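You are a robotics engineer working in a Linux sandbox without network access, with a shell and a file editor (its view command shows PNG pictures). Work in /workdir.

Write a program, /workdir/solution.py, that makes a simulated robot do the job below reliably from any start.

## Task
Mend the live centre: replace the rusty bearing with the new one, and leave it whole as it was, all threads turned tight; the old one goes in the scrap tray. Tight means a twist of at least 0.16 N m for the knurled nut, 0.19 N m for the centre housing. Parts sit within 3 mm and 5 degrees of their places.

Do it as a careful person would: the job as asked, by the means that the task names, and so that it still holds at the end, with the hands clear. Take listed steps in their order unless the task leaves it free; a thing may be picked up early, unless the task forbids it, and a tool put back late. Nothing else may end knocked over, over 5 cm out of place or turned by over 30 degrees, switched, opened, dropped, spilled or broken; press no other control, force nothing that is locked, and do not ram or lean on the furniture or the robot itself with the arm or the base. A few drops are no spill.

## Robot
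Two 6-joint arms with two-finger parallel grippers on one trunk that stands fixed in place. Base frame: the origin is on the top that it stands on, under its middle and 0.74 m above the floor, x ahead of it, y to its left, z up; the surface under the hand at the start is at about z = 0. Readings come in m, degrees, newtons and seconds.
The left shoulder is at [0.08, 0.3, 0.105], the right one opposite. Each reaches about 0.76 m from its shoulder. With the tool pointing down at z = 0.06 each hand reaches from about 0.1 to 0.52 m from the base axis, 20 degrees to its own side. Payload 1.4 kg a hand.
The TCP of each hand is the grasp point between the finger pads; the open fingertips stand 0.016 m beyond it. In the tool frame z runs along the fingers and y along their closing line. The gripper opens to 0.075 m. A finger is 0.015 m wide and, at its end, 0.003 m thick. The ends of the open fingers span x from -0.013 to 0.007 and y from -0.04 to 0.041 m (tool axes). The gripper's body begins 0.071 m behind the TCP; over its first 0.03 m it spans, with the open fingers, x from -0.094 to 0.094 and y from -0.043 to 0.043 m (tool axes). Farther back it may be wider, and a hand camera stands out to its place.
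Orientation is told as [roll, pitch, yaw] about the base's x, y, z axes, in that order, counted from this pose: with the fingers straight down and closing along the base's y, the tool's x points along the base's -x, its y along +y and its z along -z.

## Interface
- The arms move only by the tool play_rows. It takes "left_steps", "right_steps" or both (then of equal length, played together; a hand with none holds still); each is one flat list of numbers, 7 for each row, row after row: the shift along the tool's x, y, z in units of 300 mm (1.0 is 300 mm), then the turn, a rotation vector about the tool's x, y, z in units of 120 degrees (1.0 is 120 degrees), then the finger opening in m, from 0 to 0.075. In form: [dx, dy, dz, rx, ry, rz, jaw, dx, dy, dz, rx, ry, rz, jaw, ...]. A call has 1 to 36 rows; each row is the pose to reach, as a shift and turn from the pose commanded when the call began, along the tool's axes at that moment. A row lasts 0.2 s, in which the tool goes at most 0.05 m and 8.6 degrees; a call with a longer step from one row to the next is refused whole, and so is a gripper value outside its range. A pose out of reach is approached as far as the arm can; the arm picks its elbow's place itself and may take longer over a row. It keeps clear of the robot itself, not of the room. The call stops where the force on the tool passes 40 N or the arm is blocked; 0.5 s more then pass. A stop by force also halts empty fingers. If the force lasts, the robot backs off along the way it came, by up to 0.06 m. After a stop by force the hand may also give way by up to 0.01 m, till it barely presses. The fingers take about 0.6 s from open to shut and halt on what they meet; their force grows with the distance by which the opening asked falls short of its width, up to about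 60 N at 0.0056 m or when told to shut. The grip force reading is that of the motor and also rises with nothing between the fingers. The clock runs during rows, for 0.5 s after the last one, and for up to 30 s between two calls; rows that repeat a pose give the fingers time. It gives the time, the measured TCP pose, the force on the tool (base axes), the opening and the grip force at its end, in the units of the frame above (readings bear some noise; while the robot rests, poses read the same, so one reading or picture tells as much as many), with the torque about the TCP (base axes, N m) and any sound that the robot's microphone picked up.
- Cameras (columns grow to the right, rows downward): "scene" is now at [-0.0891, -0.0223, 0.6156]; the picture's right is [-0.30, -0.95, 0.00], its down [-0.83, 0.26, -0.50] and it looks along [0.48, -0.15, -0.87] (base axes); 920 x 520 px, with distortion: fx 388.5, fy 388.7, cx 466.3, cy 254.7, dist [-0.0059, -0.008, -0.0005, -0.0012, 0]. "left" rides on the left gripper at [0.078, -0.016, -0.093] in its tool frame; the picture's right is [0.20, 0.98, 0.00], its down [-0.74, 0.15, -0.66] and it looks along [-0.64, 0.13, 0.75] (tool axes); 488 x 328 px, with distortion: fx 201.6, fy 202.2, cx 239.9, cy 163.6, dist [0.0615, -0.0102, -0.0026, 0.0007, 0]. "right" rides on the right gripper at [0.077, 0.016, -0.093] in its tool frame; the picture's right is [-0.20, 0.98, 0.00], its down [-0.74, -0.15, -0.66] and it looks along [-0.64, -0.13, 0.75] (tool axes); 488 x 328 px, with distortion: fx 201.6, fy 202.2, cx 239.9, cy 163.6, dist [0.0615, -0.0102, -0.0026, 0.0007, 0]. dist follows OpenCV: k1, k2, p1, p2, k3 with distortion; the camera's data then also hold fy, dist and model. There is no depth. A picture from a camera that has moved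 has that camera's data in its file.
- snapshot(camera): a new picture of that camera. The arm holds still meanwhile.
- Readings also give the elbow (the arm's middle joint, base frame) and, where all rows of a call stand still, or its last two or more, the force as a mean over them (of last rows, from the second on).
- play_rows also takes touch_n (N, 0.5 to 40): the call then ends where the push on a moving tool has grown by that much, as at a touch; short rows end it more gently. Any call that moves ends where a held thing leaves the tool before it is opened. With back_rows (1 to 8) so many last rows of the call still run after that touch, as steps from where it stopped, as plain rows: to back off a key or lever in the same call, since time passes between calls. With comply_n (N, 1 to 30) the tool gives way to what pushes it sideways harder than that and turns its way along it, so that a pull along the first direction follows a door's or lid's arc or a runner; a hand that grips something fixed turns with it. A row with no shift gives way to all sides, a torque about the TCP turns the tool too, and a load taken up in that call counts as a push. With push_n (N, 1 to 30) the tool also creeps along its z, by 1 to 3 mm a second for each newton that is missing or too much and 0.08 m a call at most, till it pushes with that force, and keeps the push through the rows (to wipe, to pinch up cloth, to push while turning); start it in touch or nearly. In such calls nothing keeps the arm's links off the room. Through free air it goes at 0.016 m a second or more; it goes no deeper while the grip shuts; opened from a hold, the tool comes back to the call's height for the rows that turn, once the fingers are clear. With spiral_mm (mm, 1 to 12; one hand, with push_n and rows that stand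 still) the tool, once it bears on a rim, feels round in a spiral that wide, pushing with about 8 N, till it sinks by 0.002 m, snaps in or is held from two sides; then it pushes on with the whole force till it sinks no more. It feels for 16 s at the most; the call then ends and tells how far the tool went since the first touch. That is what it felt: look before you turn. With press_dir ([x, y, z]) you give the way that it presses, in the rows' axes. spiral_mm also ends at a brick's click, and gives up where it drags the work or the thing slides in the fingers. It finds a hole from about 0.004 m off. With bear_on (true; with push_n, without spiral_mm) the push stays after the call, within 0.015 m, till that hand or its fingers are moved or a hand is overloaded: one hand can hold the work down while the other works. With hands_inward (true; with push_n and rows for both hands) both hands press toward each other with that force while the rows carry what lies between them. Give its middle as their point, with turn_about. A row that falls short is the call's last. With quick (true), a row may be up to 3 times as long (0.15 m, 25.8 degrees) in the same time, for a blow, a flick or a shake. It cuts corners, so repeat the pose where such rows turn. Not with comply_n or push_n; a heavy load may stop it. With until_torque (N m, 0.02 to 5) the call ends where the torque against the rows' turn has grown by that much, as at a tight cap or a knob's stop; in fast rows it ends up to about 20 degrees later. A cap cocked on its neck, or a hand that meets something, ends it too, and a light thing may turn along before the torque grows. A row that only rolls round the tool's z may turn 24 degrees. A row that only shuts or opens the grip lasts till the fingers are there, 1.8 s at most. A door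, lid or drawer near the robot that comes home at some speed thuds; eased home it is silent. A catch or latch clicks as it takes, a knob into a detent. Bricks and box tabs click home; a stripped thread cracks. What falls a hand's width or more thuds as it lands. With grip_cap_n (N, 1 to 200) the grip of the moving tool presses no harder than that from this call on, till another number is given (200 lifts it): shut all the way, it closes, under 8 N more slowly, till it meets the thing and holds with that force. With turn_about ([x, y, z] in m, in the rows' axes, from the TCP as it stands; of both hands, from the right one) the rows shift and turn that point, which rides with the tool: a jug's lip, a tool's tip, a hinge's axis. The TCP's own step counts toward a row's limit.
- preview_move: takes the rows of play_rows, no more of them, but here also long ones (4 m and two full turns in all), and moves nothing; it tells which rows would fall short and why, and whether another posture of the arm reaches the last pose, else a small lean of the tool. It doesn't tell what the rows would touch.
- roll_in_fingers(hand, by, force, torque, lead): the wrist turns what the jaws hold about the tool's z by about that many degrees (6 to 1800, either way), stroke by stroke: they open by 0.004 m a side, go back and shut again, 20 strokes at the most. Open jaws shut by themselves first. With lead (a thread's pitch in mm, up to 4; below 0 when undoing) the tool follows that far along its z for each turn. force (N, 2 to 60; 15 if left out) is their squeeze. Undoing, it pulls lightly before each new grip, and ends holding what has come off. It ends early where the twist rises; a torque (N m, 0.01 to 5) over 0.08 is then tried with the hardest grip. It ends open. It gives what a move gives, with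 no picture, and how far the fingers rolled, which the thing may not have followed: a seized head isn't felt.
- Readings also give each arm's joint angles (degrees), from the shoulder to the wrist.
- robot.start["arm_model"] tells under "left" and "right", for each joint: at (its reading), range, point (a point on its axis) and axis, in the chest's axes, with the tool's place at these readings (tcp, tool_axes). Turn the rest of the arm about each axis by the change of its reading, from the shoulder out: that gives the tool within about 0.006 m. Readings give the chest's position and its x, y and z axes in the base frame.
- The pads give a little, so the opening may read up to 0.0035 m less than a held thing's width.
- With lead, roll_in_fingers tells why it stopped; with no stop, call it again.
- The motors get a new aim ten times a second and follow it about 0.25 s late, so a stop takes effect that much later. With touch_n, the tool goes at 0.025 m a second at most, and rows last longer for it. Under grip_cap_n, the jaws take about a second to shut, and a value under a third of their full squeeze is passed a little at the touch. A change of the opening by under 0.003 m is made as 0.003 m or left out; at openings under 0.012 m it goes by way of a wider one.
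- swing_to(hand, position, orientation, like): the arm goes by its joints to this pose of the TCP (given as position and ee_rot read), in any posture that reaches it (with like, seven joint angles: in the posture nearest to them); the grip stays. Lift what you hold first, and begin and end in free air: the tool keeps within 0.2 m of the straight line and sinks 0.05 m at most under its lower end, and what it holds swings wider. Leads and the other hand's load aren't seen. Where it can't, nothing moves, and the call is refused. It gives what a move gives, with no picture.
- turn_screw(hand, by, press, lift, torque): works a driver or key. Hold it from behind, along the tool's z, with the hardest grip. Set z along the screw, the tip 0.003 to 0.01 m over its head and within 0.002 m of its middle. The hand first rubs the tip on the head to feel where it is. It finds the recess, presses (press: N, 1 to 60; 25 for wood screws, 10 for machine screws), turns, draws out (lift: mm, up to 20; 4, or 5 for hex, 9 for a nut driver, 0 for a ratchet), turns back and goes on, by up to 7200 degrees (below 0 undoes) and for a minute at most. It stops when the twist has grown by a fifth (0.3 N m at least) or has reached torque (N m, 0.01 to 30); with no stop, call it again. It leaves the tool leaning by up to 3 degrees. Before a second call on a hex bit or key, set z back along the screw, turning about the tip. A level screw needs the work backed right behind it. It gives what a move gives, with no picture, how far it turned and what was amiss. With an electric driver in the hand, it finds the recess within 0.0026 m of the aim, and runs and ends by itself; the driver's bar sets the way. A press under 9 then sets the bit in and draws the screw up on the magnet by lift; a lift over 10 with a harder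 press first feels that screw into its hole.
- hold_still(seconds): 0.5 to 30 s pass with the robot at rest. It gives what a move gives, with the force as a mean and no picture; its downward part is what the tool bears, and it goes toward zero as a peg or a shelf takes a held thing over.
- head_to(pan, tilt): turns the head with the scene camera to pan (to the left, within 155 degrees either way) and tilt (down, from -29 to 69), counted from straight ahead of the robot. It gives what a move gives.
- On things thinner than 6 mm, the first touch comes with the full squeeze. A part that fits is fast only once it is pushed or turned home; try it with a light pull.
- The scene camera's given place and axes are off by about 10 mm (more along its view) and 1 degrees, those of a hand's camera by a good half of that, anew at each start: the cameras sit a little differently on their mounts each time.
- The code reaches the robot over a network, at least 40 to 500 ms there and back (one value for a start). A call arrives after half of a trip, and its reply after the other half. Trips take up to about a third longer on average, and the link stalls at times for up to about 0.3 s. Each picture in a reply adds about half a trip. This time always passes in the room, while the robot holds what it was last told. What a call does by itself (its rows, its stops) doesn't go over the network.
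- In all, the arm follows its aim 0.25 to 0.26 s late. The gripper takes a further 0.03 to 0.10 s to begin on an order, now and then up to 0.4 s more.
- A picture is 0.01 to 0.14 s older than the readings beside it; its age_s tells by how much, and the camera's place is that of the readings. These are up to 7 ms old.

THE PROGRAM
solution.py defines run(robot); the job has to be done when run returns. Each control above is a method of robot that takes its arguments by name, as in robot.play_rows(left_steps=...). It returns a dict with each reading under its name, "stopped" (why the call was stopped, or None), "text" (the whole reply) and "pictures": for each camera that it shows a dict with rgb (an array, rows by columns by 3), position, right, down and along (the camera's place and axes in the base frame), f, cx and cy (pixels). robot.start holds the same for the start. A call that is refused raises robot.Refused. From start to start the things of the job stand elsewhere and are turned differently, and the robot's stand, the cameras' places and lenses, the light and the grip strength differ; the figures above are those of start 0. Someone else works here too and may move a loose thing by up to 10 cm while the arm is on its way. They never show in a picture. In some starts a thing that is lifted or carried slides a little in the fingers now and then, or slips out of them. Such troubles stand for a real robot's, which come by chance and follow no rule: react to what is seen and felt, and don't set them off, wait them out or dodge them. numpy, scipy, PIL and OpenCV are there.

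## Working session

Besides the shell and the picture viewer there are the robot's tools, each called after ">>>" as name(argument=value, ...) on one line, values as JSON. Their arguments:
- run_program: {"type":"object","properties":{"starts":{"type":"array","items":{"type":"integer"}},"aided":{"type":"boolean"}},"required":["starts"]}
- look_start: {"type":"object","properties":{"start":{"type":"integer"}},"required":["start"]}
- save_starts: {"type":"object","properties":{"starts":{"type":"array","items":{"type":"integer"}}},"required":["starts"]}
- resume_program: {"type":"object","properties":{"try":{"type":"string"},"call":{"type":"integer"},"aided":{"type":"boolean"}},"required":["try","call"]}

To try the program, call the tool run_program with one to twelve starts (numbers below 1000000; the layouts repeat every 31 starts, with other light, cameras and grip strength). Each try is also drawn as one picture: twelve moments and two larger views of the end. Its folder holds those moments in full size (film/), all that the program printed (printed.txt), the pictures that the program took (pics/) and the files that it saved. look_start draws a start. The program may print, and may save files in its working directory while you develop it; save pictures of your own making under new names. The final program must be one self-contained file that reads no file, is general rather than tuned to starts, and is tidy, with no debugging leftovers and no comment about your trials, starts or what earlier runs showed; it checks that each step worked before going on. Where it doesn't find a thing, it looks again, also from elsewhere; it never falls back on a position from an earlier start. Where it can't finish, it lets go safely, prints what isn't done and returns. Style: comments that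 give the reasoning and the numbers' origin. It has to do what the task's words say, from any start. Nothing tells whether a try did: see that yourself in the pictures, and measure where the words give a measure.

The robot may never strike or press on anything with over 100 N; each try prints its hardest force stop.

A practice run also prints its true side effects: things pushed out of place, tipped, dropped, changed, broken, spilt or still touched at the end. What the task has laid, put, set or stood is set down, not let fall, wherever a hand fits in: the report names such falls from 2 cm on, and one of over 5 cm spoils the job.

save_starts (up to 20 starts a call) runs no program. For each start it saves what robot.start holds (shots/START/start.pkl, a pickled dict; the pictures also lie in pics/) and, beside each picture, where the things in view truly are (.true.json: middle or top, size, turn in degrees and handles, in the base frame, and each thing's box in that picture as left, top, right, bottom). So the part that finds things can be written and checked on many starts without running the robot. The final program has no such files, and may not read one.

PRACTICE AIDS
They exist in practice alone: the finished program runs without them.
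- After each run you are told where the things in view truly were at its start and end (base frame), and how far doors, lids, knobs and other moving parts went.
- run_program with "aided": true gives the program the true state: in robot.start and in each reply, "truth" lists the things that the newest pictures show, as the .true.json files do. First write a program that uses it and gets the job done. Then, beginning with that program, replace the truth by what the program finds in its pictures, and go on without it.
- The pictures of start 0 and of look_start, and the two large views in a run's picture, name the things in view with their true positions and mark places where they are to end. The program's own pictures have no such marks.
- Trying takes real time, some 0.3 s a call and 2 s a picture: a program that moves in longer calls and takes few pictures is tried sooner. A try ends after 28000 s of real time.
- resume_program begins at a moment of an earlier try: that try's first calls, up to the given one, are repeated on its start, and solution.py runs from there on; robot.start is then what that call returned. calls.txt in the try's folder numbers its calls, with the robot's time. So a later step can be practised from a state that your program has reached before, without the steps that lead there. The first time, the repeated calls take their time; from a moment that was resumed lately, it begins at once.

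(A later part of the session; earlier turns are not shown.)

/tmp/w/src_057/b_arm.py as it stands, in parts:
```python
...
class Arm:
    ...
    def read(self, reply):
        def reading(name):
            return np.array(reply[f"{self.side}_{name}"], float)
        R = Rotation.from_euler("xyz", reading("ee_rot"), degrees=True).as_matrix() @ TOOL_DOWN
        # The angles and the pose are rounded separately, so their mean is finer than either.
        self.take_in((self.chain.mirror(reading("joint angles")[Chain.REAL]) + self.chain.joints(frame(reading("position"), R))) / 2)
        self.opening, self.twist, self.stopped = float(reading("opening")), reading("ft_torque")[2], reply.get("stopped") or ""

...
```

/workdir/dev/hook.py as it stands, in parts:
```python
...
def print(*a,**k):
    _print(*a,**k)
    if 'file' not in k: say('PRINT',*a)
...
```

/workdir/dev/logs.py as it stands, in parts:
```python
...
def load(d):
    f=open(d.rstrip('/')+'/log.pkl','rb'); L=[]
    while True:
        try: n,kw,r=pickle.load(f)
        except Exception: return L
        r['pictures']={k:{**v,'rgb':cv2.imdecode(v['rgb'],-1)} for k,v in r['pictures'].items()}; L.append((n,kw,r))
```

>>> run_program(starts=[188,189,190,191,192,193,194,195,196,197,198,199])

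```text
start 188: the program ran to its end; ended at 792 s after 461 calls; force stops 0; side effects: none; picture: runs/058_start188/film.png
truly, at the start (base frame, m): new bearing middle [0.187, 0.076, 0.006], turned 82.0 degrees; centre housing middle [0.19, -0.11, 0.124], turned -90.0 degrees; scrap top [0.2, -0.44, 0.004], turned -88.0 degrees; scrap tray middle [0.2, -0.44, 0.013], turned -88.0 degrees; leaflet middle [0.391, -0.203, 0.133], turned -94.0 degrees
truly, at the end (base frame, m): centre housing middle [0.19, -0.11, 0.124], turned 134.0 degrees; rusty bearing middle [0.197, -0.438, 0.01], turned 163.0 degrees; scrap top [0.2, -0.44, 0.004], turned -88.0 degrees; leaflet middle [0.391, -0.203, 0.133], turned -94.0 degrees
Red bearing: the red bearing slipped out; trying again.
The knurled nut is tight: it stood a twist of 0.50 N m.
The centre housing is tight: it stood a twist of 0.42 N m.
The live centre is mended.

start 189: the program ran to its end; ended at 783 s after 466 calls; force stops 0; side effects: none; picture: runs/058_start189/film.png
truly, at the start (base frame, m): new bearing middle [0.205, 0.2, 0.006], turned 61.0 degrees; centre housing middle [0.19, 0.09, 0.124], turned -90.0 degrees; scrap top [0.2, -0.24, 0.004], turned -88.0 degrees; scrap tray middle [0.2, -0.24, 0.013], turned -88.0 degrees; leaflet middle [0.479, -0.049, 0.133], turned -99.0 degrees
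truly, at the end (base frame, m): centre housing middle [0.19, 0.09, 0.124], turned 126.0 degrees; rusty bearing middle [0.196, -0.243, 0.01], turned -175.0 degrees; scrap top [0.2, -0.24, 0.004], turned -88.0 degrees; scrap tray middle [0.2, -0.24, 0.013], turned -88.0 degrees; leaflet middle [0.479, -0.049, 0.133], turned -99.0 degrees
The knurled nut is tight: it stood a twist of 0.60 N m.
The centre housing is tight: it stood a twist of 0.43 N m.
The live centre is mended.

start 190: the program ran to its end; ended at 816 s after 453 calls; force stops 0; side effects: none; picture: runs/058_start190/film.png
truly, at the start (base frame, m): new bearing middle [0.029, -0.181, 0.006], turned 107.0 degrees; centre housing middle [0.212, -0.156, 0.124], turned -45.0 degrees; scrap top [0.453, -0.382, 0.004], turned -43.0 degrees; scrap tray middle [0.453, -0.382, 0.013], turned -43.0 degrees; leaflet middle [0.449, -0.003, 0.133], turned -39.0 degrees
truly, at the end (base frame, m): centre housing middle [0.212, -0.156, 0.124], turned -168.0 degrees; rusty bearing middle [0.449, -0.376, 0.01], turned 179.0 degrees; scrap top [0.453, -0.382, 0.004], turned -43.0 degrees; leaflet middle [0.449, -0.003, 0.133], turned -39.0 degrees
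New bearing: the arm would meet the robot's own body; trying again.
Knurled nut: the fingers lost it in turning; trying again.
The knurled nut is tight: it stood a twist of 0.44 N m.
The centre housing is tight: it stood a twist of 0.49 N m.
The live centre is mended.

start 191: the program ran to its end; ended at 746 s after 466 calls; force stops 0; side effects: none; picture: runs/058_start191/film.png
truly, at the start (base frame, m): new bearing middle [0.175, 0.037, 0.006], turned 51.0 degrees; centre housing middle [0.19, -0.21, 0.124], turned -90.0 degrees; scrap top [0.2, -0.54, 0.004], turned -88.0 degrees; leaflet middle [0.442, -0.198, 0.133], turned -87.0 degrees; scrap tray middle [0.2, -0.54, 0.013], turned -88.0 degrees
truly, at the end (base frame, m): centre housing middle [0.19, -0.21, 0.124], turned 160.0 degrees; rusty bearing middle [0.201, -0.534, 0.01], turned -169.0 degrees; scrap top [0.2, -0.54, 0.004], turned -88.0 degrees; leaflet middle [0.442, -0.198, 0.133], turned -87.0 degrees
The knurled nut is tight: it stood a twist of 0.36 N m.
The centre housing is tight: it stood a twist of 0.52 N m.
The live centre is mended.

start 192: the program ran to its end; ended at 842 s after 430 calls; force stops 0; side effects: none; picture: runs/058_start192/film.png
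truly, at the start (base frame, m): new bearing middle [0.019, -0.16, 0.006], turned -3.0 degrees; centre housing middle [0.212, -0.156, 0.124], turned -45.0 degrees; scrap top [0.453, -0.382, 0.004], turned -43.0 degrees; scrap tray middle [0.453, -0.382, 0.013], turned -43.0 degrees; leaflet middle [0.378, -0.011, 0.133], turned -34.0 degrees
truly, at the end (base frame, m): centre housing middle [0.212, -0.156, 0.124], turned 170.0 degrees; rusty bearing middle [0.45, -0.38, 0.01], turned -153.0 degrees; scrap top [0.453, -0.382, 0.004], turned -43.0 degrees; leaflet middle [0.378, -0.011, 0.133], turned -34.0 degrees
The knurled nut is tight: it stood a twist of 0.39 N m.
The centre housing is tight: it stood a twist of 0.39 N m.
The live centre is mended.

start 193: the program ran to its end; ended at 758 s after 446 calls; force stops 0; side effects: none; picture: runs/058_start193/film.png
truly, at the start (base frame, m): new bearing middle [0.144, -0.199, 0.006], turned 69.0 degrees; centre housing middle [0.212, -0.156, 0.124], turned -45.0 degrees; scrap top [0.453, -0.382, 0.004], turned -43.0 degrees; scrap tray middle [0.453, -0.382, 0.013], turned -43.0 degrees; leaflet middle [0.332, 0.076, 0.133], turned -28.0 degrees
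truly, at the end (base frame, m): centre housing middle [0.212, -0.156, 0.124], turned -179.0 degrees; rusty bearing middle [0.454, -0.381, 0.01], turned -99.0 degrees; scrap top [0.453, -0.382, 0.004], turned -43.0 degrees; leaflet middle [0.332, 0.076, 0.133], turned -28.0 degrees
Looking for the new bearing.
The knurled nut is tight: it stood a twist of 0.94 N m.
The centre housing is tight: it stood a twist of 0.38 N m.
The live centre is mended.

start 194: the program ran to its end; ended at 842 s after 456 calls; force stops 0; side effects: none; picture: runs/058_start194/film.png
truly, at the start (base frame, m): new bearing middle [0.136, 0.23, 0.006], turned 113.0 degrees; centre housing middle [0.19, 0.09, 0.124], turned -90.0 degrees; scrap top [0.2, -0.24, 0.004], turned -88.0 degrees; leaflet middle [0.456, 0.195, 0.133], turned -76.0 degrees; scrap tray middle [0.2, -0.24, 0.013], turned -88.0 degrees
truly, at the end (base frame, m): centre housing middle [0.19, 0.09, 0.124], turned 125.0 degrees; rusty bearing middle [0.194, -0.242, 0.01], turned 84.0 degrees; scrap top [0.2, -0.24, 0.004], turned -88.0 degrees; leaflet middle [0.456, 0.195, 0.133], turned -76.0 degrees; scrap tray middle [0.2, -0.24, 0.013], turned -88.0 degrees
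The new bearing did not go on; trying again.
The knurled nut is tight: it stood a twist of 0.42 N m.
The centre housing is tight: it stood a twist of 0.40 N m.
The live centre is mended.

start 195: the program ran to its end; ended at 699 s after 419 calls; force stops 0; side effects: none; picture: runs/058_start195/film.png
truly, at the start (base frame, m): new bearing middle [0.135, 0.129, 0.006], turned 16.0 degrees; centre housing middle [0.19, -0.06, 0.124], turned -90.0 degrees; scrap tray middle [0.2, -0.39, 0.013], turned -88.0 degrees; leaflet middle [0.419, -0.011, 0.133], turned -94.0 degrees
truly, at the end (base frame, m): centre housing middle [0.19, -0.06, 0.124], turned 138.0 degrees; rusty bearing middle [0.198, -0.386, 0.01], turned 149.0 degrees; scrap top [0.2, -0.39, 0.004], turned -88.0 degrees; leaflet middle [0.419, -0.011, 0.133], turned -94.0 degrees; scrap tray middle [0.2, -0.39, 0.013], turned -88.0 degrees
The knurled nut is tight: it stood a twist of 0.97 N m.
The centre housing is tight: it stood a twist of 0.38 N m.
The live centre is mended.

start 196: the program ran to its end; ended at 921 s after 535 calls; force stops 0; side effects: none; picture: runs/058_start196/film.png
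truly, at the start (base frame, m): new bearing middle [0.112, -0.075, 0.006], turned 68.0 degrees; centre housing middle [0.14, -0.16, 0.124], turned -90.0 degrees; scrap top [0.15, -0.49, 0.004], turned -88.0 degrees; scrap tray middle [0.15, -0.49, 0.013], turned -88.0 degrees; leaflet middle [0.355, -0.071, 0.133], turned -87.0 degrees
truly, at the end (base frame, m): centre housing middle [0.14, -0.16, 0.124], turned -178.0 degrees; rusty bearing middle [0.156, -0.494, 0.01], turned 149.0 degrees; scrap top [0.15, -0.49, 0.004], turned -88.0 degrees; leaflet middle [0.355, -0.071, 0.133], turned -87.0 degrees
The knurled nut is tight: it stood a twist of 0.61 N m.
The centre housing is tight: it stood a twist of 0.40 N m.
The live centre is mended.

start 197: the program ran to its end; ended at 810 s after 476 calls; force stops 0; side effects: none; picture: runs/058_start197/film.png
truly, at the start (base frame, m): new bearing middle [0.157, -0.045, 0.006], turned -154.0 degrees; centre housing middle [0.14, -0.16, 0.124], turned -90.0 degrees; scrap top [0.15, -0.49, 0.004], turned -88.0 degrees; leaflet middle [0.431, -0.144, 0.133], turned -94.0 degrees; scrap tray middle [0.15, -0.49, 0.013], turned -88.0 degrees
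truly, at the end (base frame, m): centre housing middle [0.14, -0.16, 0.124], turned 169.0 degrees; rusty bearing middle [0.147, -0.503, 0.01], turned 156.0 degrees; scrap top [0.15, -0.49, 0.004], turned -88.0 degrees; leaflet middle [0.431, -0.144, 0.133], turned -94.0 degrees
The knurled nut is tight: it stood a twist of 0.30 N m.
The centre housing is tight: it stood a twist of 0.35 N m.
The live centre is mended.

start 198: the program ran to its end; ended at 788 s after 470 calls; force stops 0; side effects: none; picture: runs/058_start198/film.png
truly, at the start (base frame, m): new bearing middle [0.287, -0.085, 0.006], turned -60.0 degrees; centre housing middle [0.19, -0.16, 0.124], turned -90.0 degrees; leaflet middle [0.448, -0.104, 0.133], turned -88.0 degrees; scrap tray middle [0.2, -0.49, 0.013], turned -88.0 degrees
truly, at the end (base frame, m): centre housing middle [0.19, -0.16, 0.124], turned 156.0 degrees; rusty bearing middle [0.195, -0.48, 0.01], turned 170.0 degrees; scrap top [0.2, -0.49, 0.004], turned -88.0 degrees; leaflet middle [0.448, -0.104, 0.133], turned -88.0 degrees
New bearing: the new bearing slipped out; trying again.
Looking for the new bearing.
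Thrust race: the thrust race slipped out; trying again.
Looking for the thrust race.
The knurled nut is tight: it stood a twist of 0.59 N m.
The centre housing is tight: it stood a twist of 0.39 N m.
The live centre is mended.

start 199: the program ran to its end; ended at 800 s after 429 calls; force stops 0; side effects: none; picture: runs/058_start199/film.png
truly, at the start (base frame, m): new bearing middle [0.259, -0.177, 0.006], turned 34.0 degrees; centre housing middle [0.19, -0.21, 0.124], turned -90.0 degrees; scrap top [0.2, -0.54, 0.004], turned -88.0 degrees; leaflet middle [0.465, -0.127, 0.133], turned -100.0 degrees; scrap tray middle [0.2, -0.54, 0.013], turned -88.0 degrees
truly, at the end (base frame, m): centre housing middle [0.19, -0.21, 0.124], turned 148.0 degrees; rusty bearing middle [0.202, -0.538, 0.01], turned -176.0 degrees; scrap top [0.2, -0.54, 0.004], turned -88.0 degrees; leaflet middle [0.465, -0.127, 0.133], turned -100.0 degrees
The knurled nut is tight: it stood a twist of 0.74 N m.
The centre housing is tight: it stood a twist of 0.44 N m.
The live centre is mended.
```

```bash
cd /workdir; grep -l "crack" runs/*/out.txt | head; ls runs/058_start190; ls runs/058_start190/film; ls runs/058_start190/pics | tail -16; tail -5 runs/058_start190/calls.txt | cut -c1-200
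```

```text
calls.txt
film
film.png
pics
printed.txt
solution.py
00_0s.png
01_47s.png
02_88s.png
03_139s.png
04_217s.png
05_282s.png
06_385s.png
07_474s.png
08_540s.png
09_601s.png
10_684s.png
11_816s.png
436_right.json
436_right.png
439_scene.json
439_scene.png
441_right.json
441_right.png
443_right.json
443_right.png
449_right.json
449_right.png
451_right.json
451_right.png
465_right.json
465_right.png
496_right.json
496_right.png
449 809.6 s play_rows
450 811.2 s play_rows
451 811.5 s snapshot
452 813.4 s play_rows
453 815.8 s play_rows
```

```bash
cd /workdir; cat > /tmp/w/verify.py <<'E'
import sys,glob,json,os,cv2,numpy as np
run=sys.argv[1]; tiles=[]
for d in sorted(glob.glob(f'/workdir/runs/{run}_start*')):
    if not os.path.exists(d+'/calls.txt'): continue
    n=len(open(d+'/calls.txt').read().strip().split('\n'))
    pics=sorted((int(os.path.basename(p).split('_')[0]),p) for p in glob.glob(d+'/pics/*_scene.png'))
    pics=[p for k,p in pics if k<=n]
    im=cv2.imread(pics[-1]); end=cv2.imread(sorted(glob.glob(d+'/film/*.png'))[-1])
    t=np.hstack([cv2.resize(im,(460,260),interpolation=cv2.INTER_AREA),cv2.resize(end,(460,260),interpolation=cv2.INTER_AREA)])
    cv2.putText(t,d.split('start')[-1],(5,20),0,0.7,(0,0,255),2); tiles.append(t)
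    print(d,n,pics[-1],end.shape)
while len(tiles)%2: tiles.append(tiles[0]*0)
cv2.imwrite('/tmp/w/verify.png',np.vstack([np.hstack(tiles[i:i+2]) for i in range(0,len(tiles),2)]))
E
python3 /tmp/w/verify.py 058; ls runs/058_start190/pics/*.png | wc -l; grep -c snapshot runs/058_start190/calls.txt; ls runs/058_start190/pics/*.png | xargs -n1 basename | tr '\n' ' '
```

```text
/workdir/runs/058_start188 461 /workdir/runs/058_start188/pics/446_scene.png (400, 640, 3)
/workdir/runs/058_start189 466 /workdir/runs/058_start189/pics/446_scene.png (400, 640, 3)
/workdir/runs/058_start190 453 /workdir/runs/058_start190/pics/439_scene.png (400, 640, 3)
/workdir/runs/058_start191 466 /workdir/runs/058_start191/pics/443_scene.png (400, 640, 3)
/workdir/runs/058_start192 430 /workdir/runs/058_start192/pics/418_scene.png (400, 640, 3)
/workdir/runs/058_start193 446 /workdir/runs/058_start193/pics/430_scene.png (400, 640, 3)
/workdir/runs/058_start194 456 /workdir/runs/058_start194/pics/451_scene.png (400, 640, 3)
/workdir/runs/058_start195 419 /workdir/runs/058_start195/pics/409_scene.png (400, 640, 3)
/workdir/runs/058_start196 535 /workdir/runs/058_start196/pics/514_scene.png (400, 640, 3)
/workdir/runs/058_start197 476 /workdir/runs/058_start197/pics/457_scene.png (400, 640, 3)
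/workdir/runs/058_start198 470 /workdir/runs/058_start198/pics/456_scene.png (400, 640, 3)
/workdir/runs/058_start199 429 /workdir/runs/058_start199/pics/416_scene.png (400, 640, 3)
76
73
000_left.png 000_right.png 000_scene.png 008_scene.png 010_right.png 014_right.png 055_right.png 064_right.png 073_scene.png 076_right.png 120_right.png 126_scene.png 129_right.png 135_right.png 141_scene.png 144_right.png 150_right.png 156_scene.png 159_right.png 165_right.png 171_scene.png 174_right.png 179_right.png 186_scene.png 189_right.png 194_right.png 201_scene.png 204_right.png 209_right.png 217_scene.png 222_scene.png 224_right.png 230_right.png 235_right.png 239_right.png 249_right.png 253_scene.png 255_right.png 259_right.png 263_right.png 275_right.png 279_scene.png 281_right.png 286_right.png 290_right.png 299_right.png 303_scene.png 305_right.png 311_right.png 315_right.png 321_right.png 326_scene.png 328_right.png 332_right.png 336_right.png 343_right.png 348_scene.png 350_right.png 354_right.png 358_right.png 365_right.png 370_scene.png 372_right.png 376_right.png 380_right.png 387_right.png 422_scene.png 424_right.png 436_right.png 439_scene.png 441_right.png 443_right.png 449_right.png 451_right.png 465_right.png 496_right.png 
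```

View /tmp/w/verify.png

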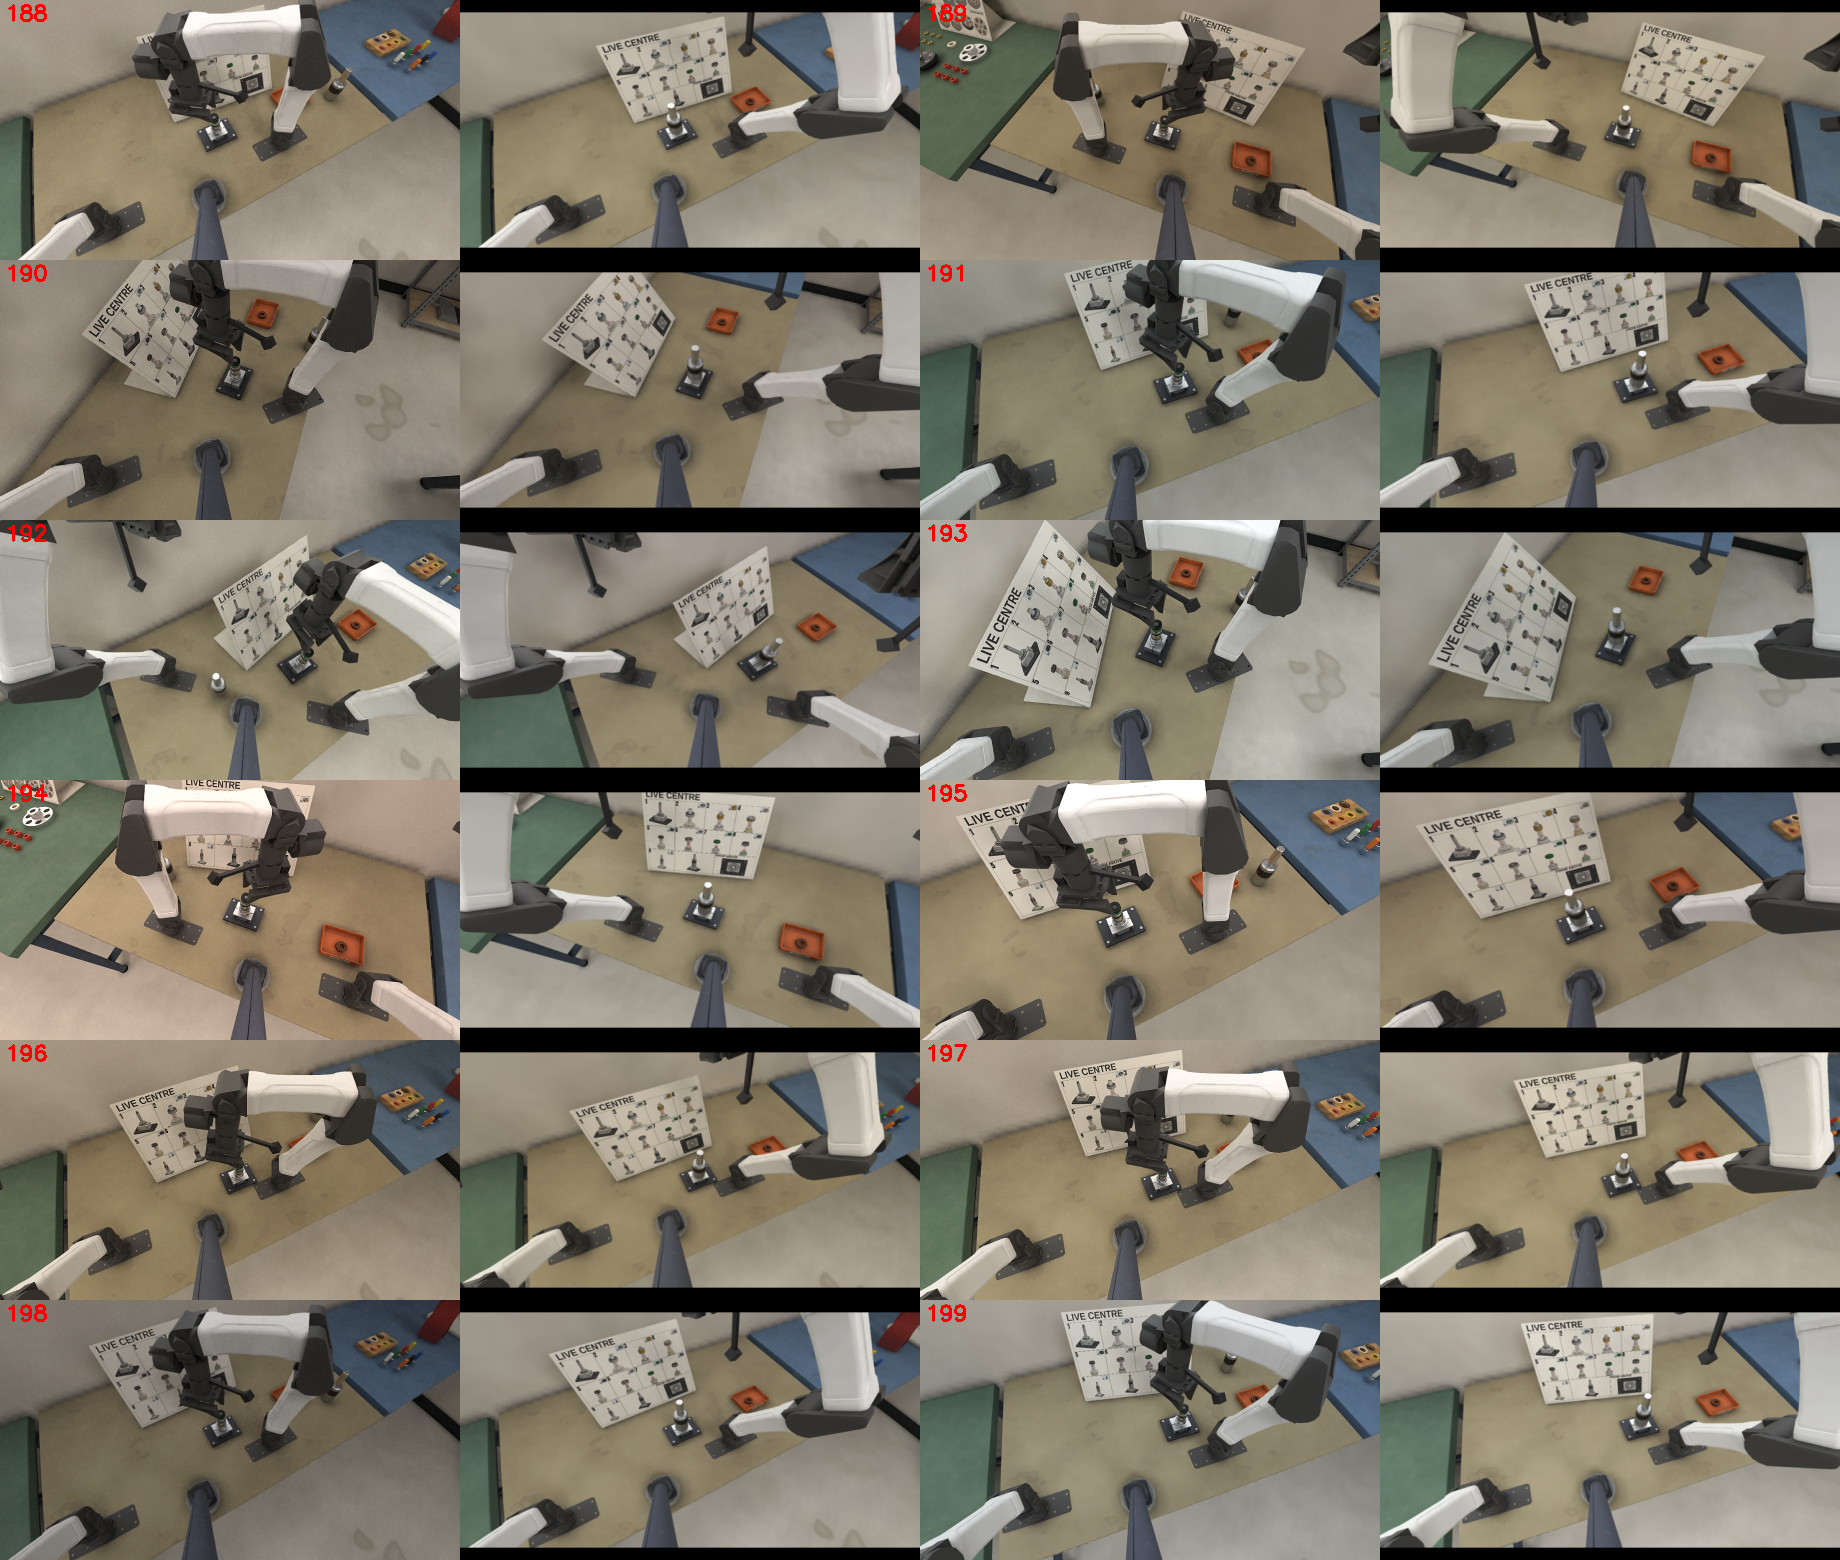

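```bash
cd /workdir; cat > /tmp/w/verify2.py <<'E'
import sys,glob,json,os,cv2,numpy as np
run=sys.argv[1]; F=json.loads(sys.argv[2]); tiles=[]
def crop(p,fx):
    c=json.load(open(p[:-3]+'json')); im=cv2.imread(p); R=np.array([c['right'],c['down'],c['along']])
    v=R@(np.r_[fx,0.085]-c['position']); u=v[:2]/v[2]*c['f']+[c['cx'],c['cy']]; s=0.045/v[2]*c['f']
    M=np.array([[110/s,0,75-u[0]*110/s],[0,110/s,110-u[1]*110/s]]); return cv2.warpAffine(im,M,(150,220),flags=cv2.INTER_CUBIC)
for d in sorted(glob.glob(f'/workdir/runs/{run}_start*')):
    k=d.split('start')[-1]
    if k not in F: continue
    P=sorted((int(os.path.basename(p).split('_')[0]),p) for p in glob.glob(d+'/pics/*_scene.png'))
    t=np.hstack([crop(P[3][1],F[k]),crop(P[-1][1],F[k])]); t=cv2.convertScaleAbs(t,alpha=1.4)
    cv2.putText(t,k,(5,20),0,0.7,(0,0,255),2); tiles.append(t)
while len(tiles)%4: tiles.append(tiles[0]*0)
cv2.imwrite('/tmp/w/verify2.png',np.vstack([np.hstack(tiles[i:i+4]) for i in range(0,len(tiles),4)]))
E
sed -i 's/P\[3\]\[1\]/P[2][1]/' /tmp/w/verify2.py
python3 /tmp/w/verify2.py 058 '{"188":[0.19,-0.11],"189":[0.19,0.09],"190":[0.212,-0.156],"191":[0.19,-0.21],"192":[0.212,-0.156],"193":[0.212,-0.156],"194":[0.19,0.09],"195":[0.19,-0.06],"196":[0.14,-0.16],"197":[0.14,-0.16],"198":[0.19,-0.16],"199":[0.19,-0.21]}'
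```

```text
(no output)
```

View /tmp/w/verify2.png

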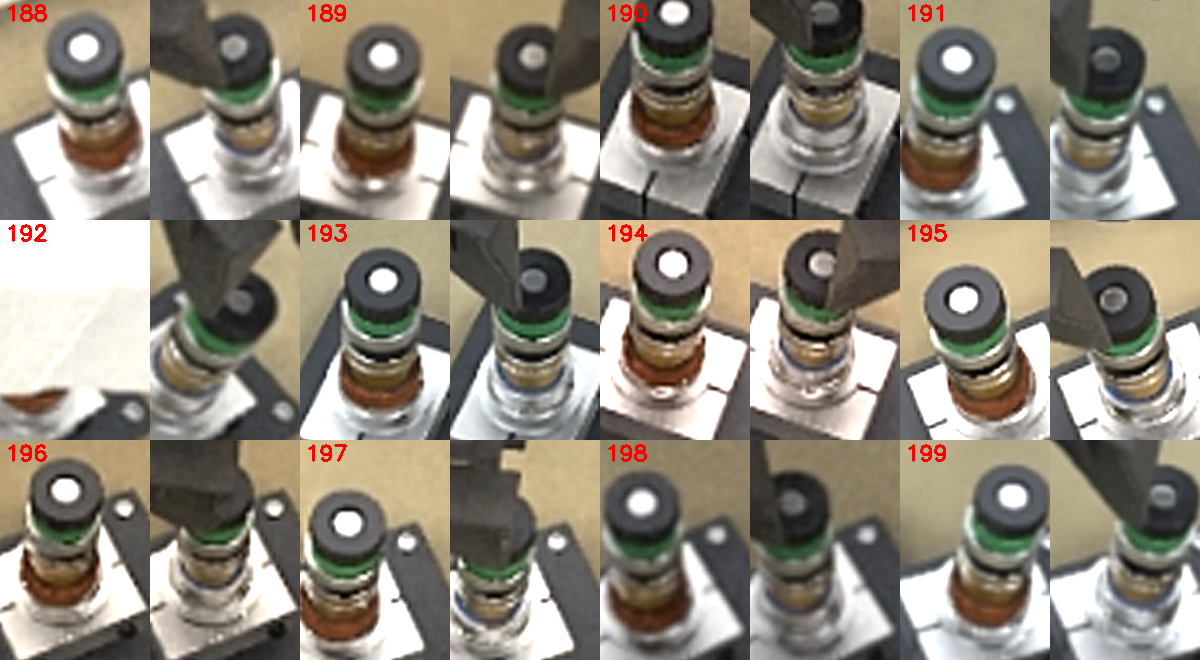

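>>> run_program(starts=[200,201,202,203,205,206,207,208,209,210,211,212])

```text
start 200: the program ran to its end; ended at 735 s after 462 calls; force stops 1, the hardest at 40 N; side effects: none; picture: runs/059_start200/film.png
truly, at the start (base frame, m): new bearing middle [0.081, 0.091, 0.006], turned -179.0 degrees; centre housing middle [0.19, 0.09, 0.124], turned -90.0 degrees; scrap top [0.2, -0.24, 0.004], turned -88.0 degrees; leaflet middle [0.444, 0.205, 0.133], turned -71.0 degrees; scrap tray middle [0.2, -0.24, 0.013], turned -88.0 degrees
truly, at the end (base frame, m): centre housing middle [0.19, 0.09, 0.124], turned 134.0 degrees; rusty bearing middle [0.195, -0.238, 0.01], turned -61.0 degrees; scrap top [0.2, -0.24, 0.004], turned -88.0 degrees; leaflet middle [0.444, 0.205, 0.133], turned -71.0 degrees; scrap tray middle [0.2, -0.24, 0.013], turned -88.0 degrees
Red bearing: the red bearing slipped out; trying again.
Looking for the red bearing.
The knurled nut is tight: it stood a twist of 0.44 N m.
The centre housing is tight: it stood a twist of 0.47 N m.
The live centre is mended.

start 201: the program ran to its end; ended at 725 s after 449 calls; force stops 0; side effects: none; picture: runs/059_start201/film.png
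truly, at the start (base frame, m): new bearing middle [0.174, -0.03, 0.006], turned -19.0 degrees; centre housing middle [0.14, -0.11, 0.124], turned -90.0 degrees; leaflet middle [0.409, -0.234, 0.133], turned -87.0 degrees; scrap tray middle [0.15, -0.44, 0.013], turned -88.0 degrees
truly, at the end (base frame, m): centre housing middle [0.14, -0.11, 0.124], turned 139.0 degrees; rusty bearing middle [0.151, -0.437, 0.01], turned 125.0 degrees; scrap top [0.15, -0.44, 0.004], turned -88.0 degrees; leaflet middle [0.409, -0.234, 0.133], turned -87.0 degrees
The knurled nut is tight: it stood a twist of 0.39 N m.
The centre housing is tight: it stood a twist of 0.48 N m.
The live centre is mended.

start 202: the program ran to its end; ended at 807 s after 473 calls; force stops 0; side effects: none; picture: runs/059_start202/film.png
truly, at the start (base frame, m): new bearing middle [0.227, 0.175, 0.006], turned -84.0 degrees; centre housing middle [0.19, -0.06, 0.124], turned -90.0 degrees; leaflet middle [0.38, 0.065, 0.133], turned -90.0 degrees; scrap tray middle [0.2, -0.39, 0.013], turned -88.0 degrees
truly, at the end (base frame, m): centre housing middle [0.19, -0.06, 0.124], turned 139.0 degrees; rusty bearing middle [0.199, -0.39, 0.01], turned 155.0 degrees; scrap top [0.2, -0.39, 0.004], turned -88.0 degrees; leaflet middle [0.38, 0.065, 0.133], turned -90.0 degrees; scrap tray middle [0.2, -0.39, 0.013], turned -88.0 degrees
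Thrust race: the thrust race slipped out; trying again.
Looking for the thrust race.
Brass spacer: the brass spacer slipped out; trying again.
Looking for the brass spacer.
The knurled nut is tight: it stood a twist of 0.68 N m.
The centre housing is tight: it stood a twist of 0.47 N m.
The live centre is mended.

start 203: the program ran to its end; ended at 960 s after 457 calls; force stops 0; side effects: none; picture: runs/059_start203/film.png
truly, at the start (base frame, m): new bearing middle [0.226, -0.168, 0.006], turned 93.0 degrees; centre housing middle [0.14, -0.16, 0.124], turned -90.0 degrees; scrap top [0.15, -0.49, 0.004], turned -88.0 degrees; leaflet middle [0.404, -0.039, 0.133], turned -82.0 degrees; scrap tray middle [0.15, -0.49, 0.013], turned -88.0 degrees
truly, at the end (base frame, m): centre housing middle [0.14, -0.16, 0.124], turned 165.0 degrees; rusty bearing middle [0.136, -0.473, 0.01], turned 158.0 degrees; scrap top [0.15, -0.49, 0.004], turned -88.0 degrees; leaflet middle [0.404, -0.039, 0.133], turned -82.0 degrees
The knurled nut is tight: it stood a twist of 0.83 N m.
The centre housing is tight: it stood a twist of 0.27 N m.
The live centre is mended.

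start 205: the program ran to its end; ended at 774 s after 446 calls; force stops 0; side effects: none; picture: runs/059_start205/film.png
truly, at the start (base frame, m): new bearing middle [0.01, -0.108, 0.006], turned 46.0 degrees; centre housing middle [0.212, -0.156, 0.124], turned -45.0 degrees; scrap top [0.453, -0.382, 0.004], turned -43.0 degrees; scrap tray middle [0.453, -0.382, 0.013], turned -43.0 degrees; leaflet middle [0.306, 0.046, 0.133], turned -43.0 degrees
truly, at the end (base frame, m): centre housing middle [0.212, -0.156, 0.124], turned -178.0 degrees; rusty bearing middle [0.453, -0.381, 0.01], turned -151.0 degrees; scrap top [0.453, -0.382, 0.004], turned -43.0 degrees; leaflet middle [0.306, 0.046, 0.133], turned -43.0 degrees
The knurled nut is tight: it stood a twist of 0.30 N m.
The centre housing is tight: it stood a twist of 0.36 N m.
The live centre is mended.

start 206: the program ran to its end; ended at 805 s after 436 calls; force stops 0; side effects: none; picture: runs/059_start206/film.png
truly, at the start (base frame, m): new bearing middle [0.302, 0.153, 0.006], turned 115.0 degrees; centre housing middle [0.19, 0.19, 0.124], turned -90.0 degrees; scrap top [0.2, -0.14, 0.004], turned -88.0 degrees; leaflet middle [0.475, 0.208, 0.133], turned -79.0 degrees; scrap tray middle [0.2, -0.14, 0.013], turned -88.0 degrees
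truly, at the end (base frame, m): centre housing middle [0.19, 0.19, 0.124], turned 124.0 degrees; rusty bearing middle [0.201, -0.145, 0.01], turned -22.0 degrees; scrap top [0.2, -0.14, 0.004], turned -88.0 degrees; leaflet middle [0.475, 0.208, 0.133], turned -79.0 degrees; scrap tray middle [0.2, -0.14, 0.013], turned -88.0 degrees
The knurled nut is tight: it stood a twist of 0.27 N m.
The centre housing is tight: it stood a twist of 0.46 N m.
The live centre is mended.

start 207: the program ran to its end; ended at 730 s after 439 calls; force stops 0; side effects: none; picture: runs/059_start207/film.png
truly, at the start (base frame, m): new bearing middle [0.19, 0.204, 0.006], turned 97.0 degrees; centre housing middle [0.19, 0.09, 0.124], turned -90.0 degrees; scrap top [0.2, -0.24, 0.004], turned -88.0 degrees; leaflet middle [0.416, 0.112, 0.133], turned -91.0 degrees; scrap tray middle [0.2, -0.24, 0.013], turned -88.0 degrees
truly, at the end (base frame, m): centre housing middle [0.19, 0.09, 0.124], turned 127.0 degrees; rusty bearing middle [0.193, -0.243, 0.01], turned 83.0 degrees; scrap top [0.2, -0.24, 0.004], turned -88.0 degrees; leaflet middle [0.416, 0.112, 0.133], turned -91.0 degrees; scrap tray middle [0.2, -0.24, 0.013], turned -88.0 degrees
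The knurled nut is tight: it stood a twist of 0.46 N m.
The centre housing is tight: it stood a twist of 0.47 N m.
The live centre is mended.

start 208: the program ran to its end; ended at 857 s after 461 calls; force stops 0; side effects: none; picture: runs/059_start208/film.png
truly, at the start (base frame, m): new bearing middle [0.137, 0.081, 0.006], turned -164.0 degrees; centre housing middle [0.19, 0.19, 0.124], turned -90.0 degrees; scrap top [0.2, -0.14, 0.004], turned -88.0 degrees; leaflet middle [0.438, 0.245, 0.133], turned -107.0 degrees; scrap tray middle [0.2, -0.14, 0.013], turned -88.0 degrees
truly, at the end (base frame, m): centre housing middle [0.19, 0.19, 0.124], turned 147.0 degrees; rusty bearing middle [0.197, -0.142, 0.01], turned -28.0 degrees; scrap top [0.2, -0.14, 0.004], turned -88.0 degrees; leaflet middle [0.438, 0.245, 0.133], turned -107.0 degrees; scrap tray middle [0.2, -0.14, 0.013], turned -88.0 degrees
The knurled nut is tight: it stood a twist of 0.30 N m.
The centre housing is tight: it stood a twist of 0.53 N m.
The live centre is mended.

start 209: the program ran to its end; ended at 755 s after 467 calls; force stops 0; side effects: none; picture: runs/059_start209/film.png
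truly, at the start (base frame, m): new bearing middle [0.215, -0.172, 0.006], turned -80.0 degrees; centre housing middle [0.14, -0.16, 0.124], turned -90.0 degrees; scrap top [0.15, -0.49, 0.004], turned -88.0 degrees; leaflet middle [0.44, -0.192, 0.133], turned -98.0 degrees; scrap tray middle [0.15, -0.49, 0.013], turned -88.0 degrees
truly, at the end (base frame, m): centre housing middle [0.14, -0.16, 0.124], turned 165.0 degrees; rusty bearing middle [0.148, -0.485, 0.01], turned 156.0 degrees; scrap top [0.15, -0.49, 0.004], turned -88.0 degrees; leaflet middle [0.44, -0.192, 0.133], turned -98.0 degrees
The knurled nut is tight: it stood a twist of 0.68 N m.
The centre housing is tight: it stood a twist of 0.41 N m.
The live centre is mended.

start 210: the program ran to its end; ended at 853 s after 474 calls; force stops 0; side effects: none; picture: runs/059_start210/film.png
truly, at the start (base frame, m): new bearing middle [0.238, 0.222, 0.006], turned 104.0 degrees; centre housing middle [0.19, -0.11, 0.124], turned -90.0 degrees; scrap tray middle [0.2, -0.44, 0.013], turned -88.0 degrees; leaflet middle [0.389, -0.031, 0.133], turned -91.0 degrees
truly, at the end (base frame, m): new bearing middle [0.19, -0.11, 0.058], turned -96.0 degrees; brass sleeve middle [0.19, -0.11, 0.07], turned 169.0 degrees; knurled nut middle [0.19, -0.11, 0.121], turned -53.0 degrees; centre housing middle [0.19, -0.11, 0.124], turned 129.0 degrees; rusty bearing middle [0.199, -0.437, 0.01], turned 159.0 degrees; scrap top [0.2, -0.44, 0.004], turned -88.0 degrees; leaflet middle [0.389, -0.031, 0.133], turned -91.0 degrees
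Thrust race: the thrust race slipped out; trying again.
Looking for the thrust race.
The knurled nut did not go on; trying again.
The knurled nut did not go on; trying again.
The knurled nut is tight: it stood a twist of 0.60 N m.
The centre housing is tight: it stood a twist of 0.74 N m.
The live centre is mended.

start 211: the program ran to its end; ended at 779 s after 427 calls; force stops 0; side effects: none; picture: runs/059_start211/film.png
truly, at the start (base frame, m): new bearing middle [0.209, 0.073, 0.006], turned 175.0 degrees; centre housing middle [0.19, -0.11, 0.124], turned -90.0 degrees; scrap tray middle [0.2, -0.44, 0.013], turned -88.0 degrees; leaflet middle [0.409, -0.004, 0.133], turned -77.0 degrees
truly, at the end (base frame, m): centre housing middle [0.19, -0.11, 0.124], turned 131.0 degrees; rusty bearing middle [0.2, -0.438, 0.01], turned 163.0 degrees; scrap top [0.2, -0.44, 0.004], turned -88.0 degrees; leaflet middle [0.409, -0.004, 0.133], turned -77.0 degrees
The knurled nut is tight: it stood a twist of 0.61 N m.
The centre housing is tight: it stood a twist of 0.34 N m.
The live centre is mended.

start 212: the program ran to its end; ended at 815 s after 510 calls; force stops 0; side effects: none; picture: runs/059_start212/film.png
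truly, at the start (base frame, m): new bearing middle [0.132, 0.174, 0.006], turned 110.0 degrees; centre housing middle [0.19, 0.09, 0.124], turned -90.0 degrees; scrap top [0.2, -0.24, 0.004], turned -88.0 degrees; scrap tray middle [0.2, -0.24, 0.013], turned -88.0 degrees; leaflet middle [0.419, 0.011, 0.133], turned -99.0 degrees
truly, at the end (base frame, m): centre housing middle [0.19, 0.09, 0.124], turned 128.0 degrees; rusty bearing middle [0.187, -0.241, 0.01], turned -43.0 degrees; scrap top [0.2, -0.24, 0.004], turned -88.0 degrees; scrap tray middle [0.2, -0.24, 0.013], turned -88.0 degrees; leaflet middle [0.419, 0.011, 0.133], turned -99.0 degrees
Red bearing: the red bearing slipped out; trying again.
Looking for the red bearing.
New bearing: the new bearing slipped out; trying again.
Looking for the new bearing.
The knurled nut did not go on; trying again.
The knurled nut did not go on; trying again.
The knurled nut is tight: it stood a twist of 0.37 N m.
Centre housing: row 7 steps farther than a row can; nothing moved; trying again.
The centre housing is tight: it stood a twist of 0.37 N m.
The live centre is mended.
```

```bash
cd /workdir; grep -l "steps farther" runs/*/printed.txt; grep -n -i "refus" runs/059_start212/calls.txt; tail -75 runs/059_start212/calls.txt | tr '\n' ';' | sed 's/play_rows/p/g'; python3 /tmp/w/verify.py 059 >/dev/null; python3 /tmp/w/verify2.py 059 '{"200":[0.19,0.09],"201":[0.14,-0.11],"202":[0.19,-0.06],"203":[0.14,-0.16],"205":[0.212,-0.156],"206":[0.19,0.19],"207":[0.19,0.09],"208":[0.19,0.19],"209":[0.14,-0.16],"210":[0.19,-0.11],"211":[0.19,-0.11],"212":[0.19,0.09]}'
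```

```text
runs/010_start2/printed.txt
runs/013_start2/printed.txt
runs/018_start2/printed.txt
runs/031_start50/printed.txt
runs/059_start212/printed.txt
435 683.0 s p;436 686.1 s p;437 689.7 s p;438 691.5 s p;439 694.1 s p;440 695.0 s swing_to;441 697.4 s p;442 699.1 s p;443 702.6 s p;444 703.4 s swing_to;445 705.4 s p;446 706.8 s p;447 707.8 s p;448 707.8 s snapshot;449 709.1 s p;450 710.2 s head_to;451 710.3 s snapshot;452 713.7 s p;453 713.7 s snapshot;454 716.0 s p;455 716.1 s snapshot;456 717.8 s p;457 719.6 s p;458 722.8 s p;459 724.4 s p;460 725.6 s p;461 725.6 s snapshot;462 727.3 s p;463 728.9 s p;464 730.5 s p;465 732.1 s p;466 733.6 s p;467 735.2 s p;468 736.8 s p;469 738.6 s p;470 740.4 s p;471 741.8 s p;472 743.2 s p;473 744.8 s p;474 744.9 s snapshot;475 747.5 s p;476 748.9 s p;477 752.2 s p;478 755.8 s p;479 757.1 s p;480 760.3 s p;481 763.9 s p;482 765.3 s p;483 768.5 s p;484 772.1 s p;485 773.5 s p;486 776.6 s p;487 778.0 s p;488 778.8 s swing_to;489 780.1 s p;490 781.9 s p;491 784.8 s p;492 784.9 s snapshot;493 787.4 s p;494 788.8 s p;495 791.6 s p;496 795.2 s p;497 796.6 s p;498 797.9 s p;499 798.7 s swing_to;500 800.7 s p;501 802.1 s p;502 805.7 s p;503 806.5 s swing_to;504 808.5 s p;505 809.9 s p;506 810.9 s p;507 811.0 s snapshot;508 812.6 s p;509 815.1 s p;
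```

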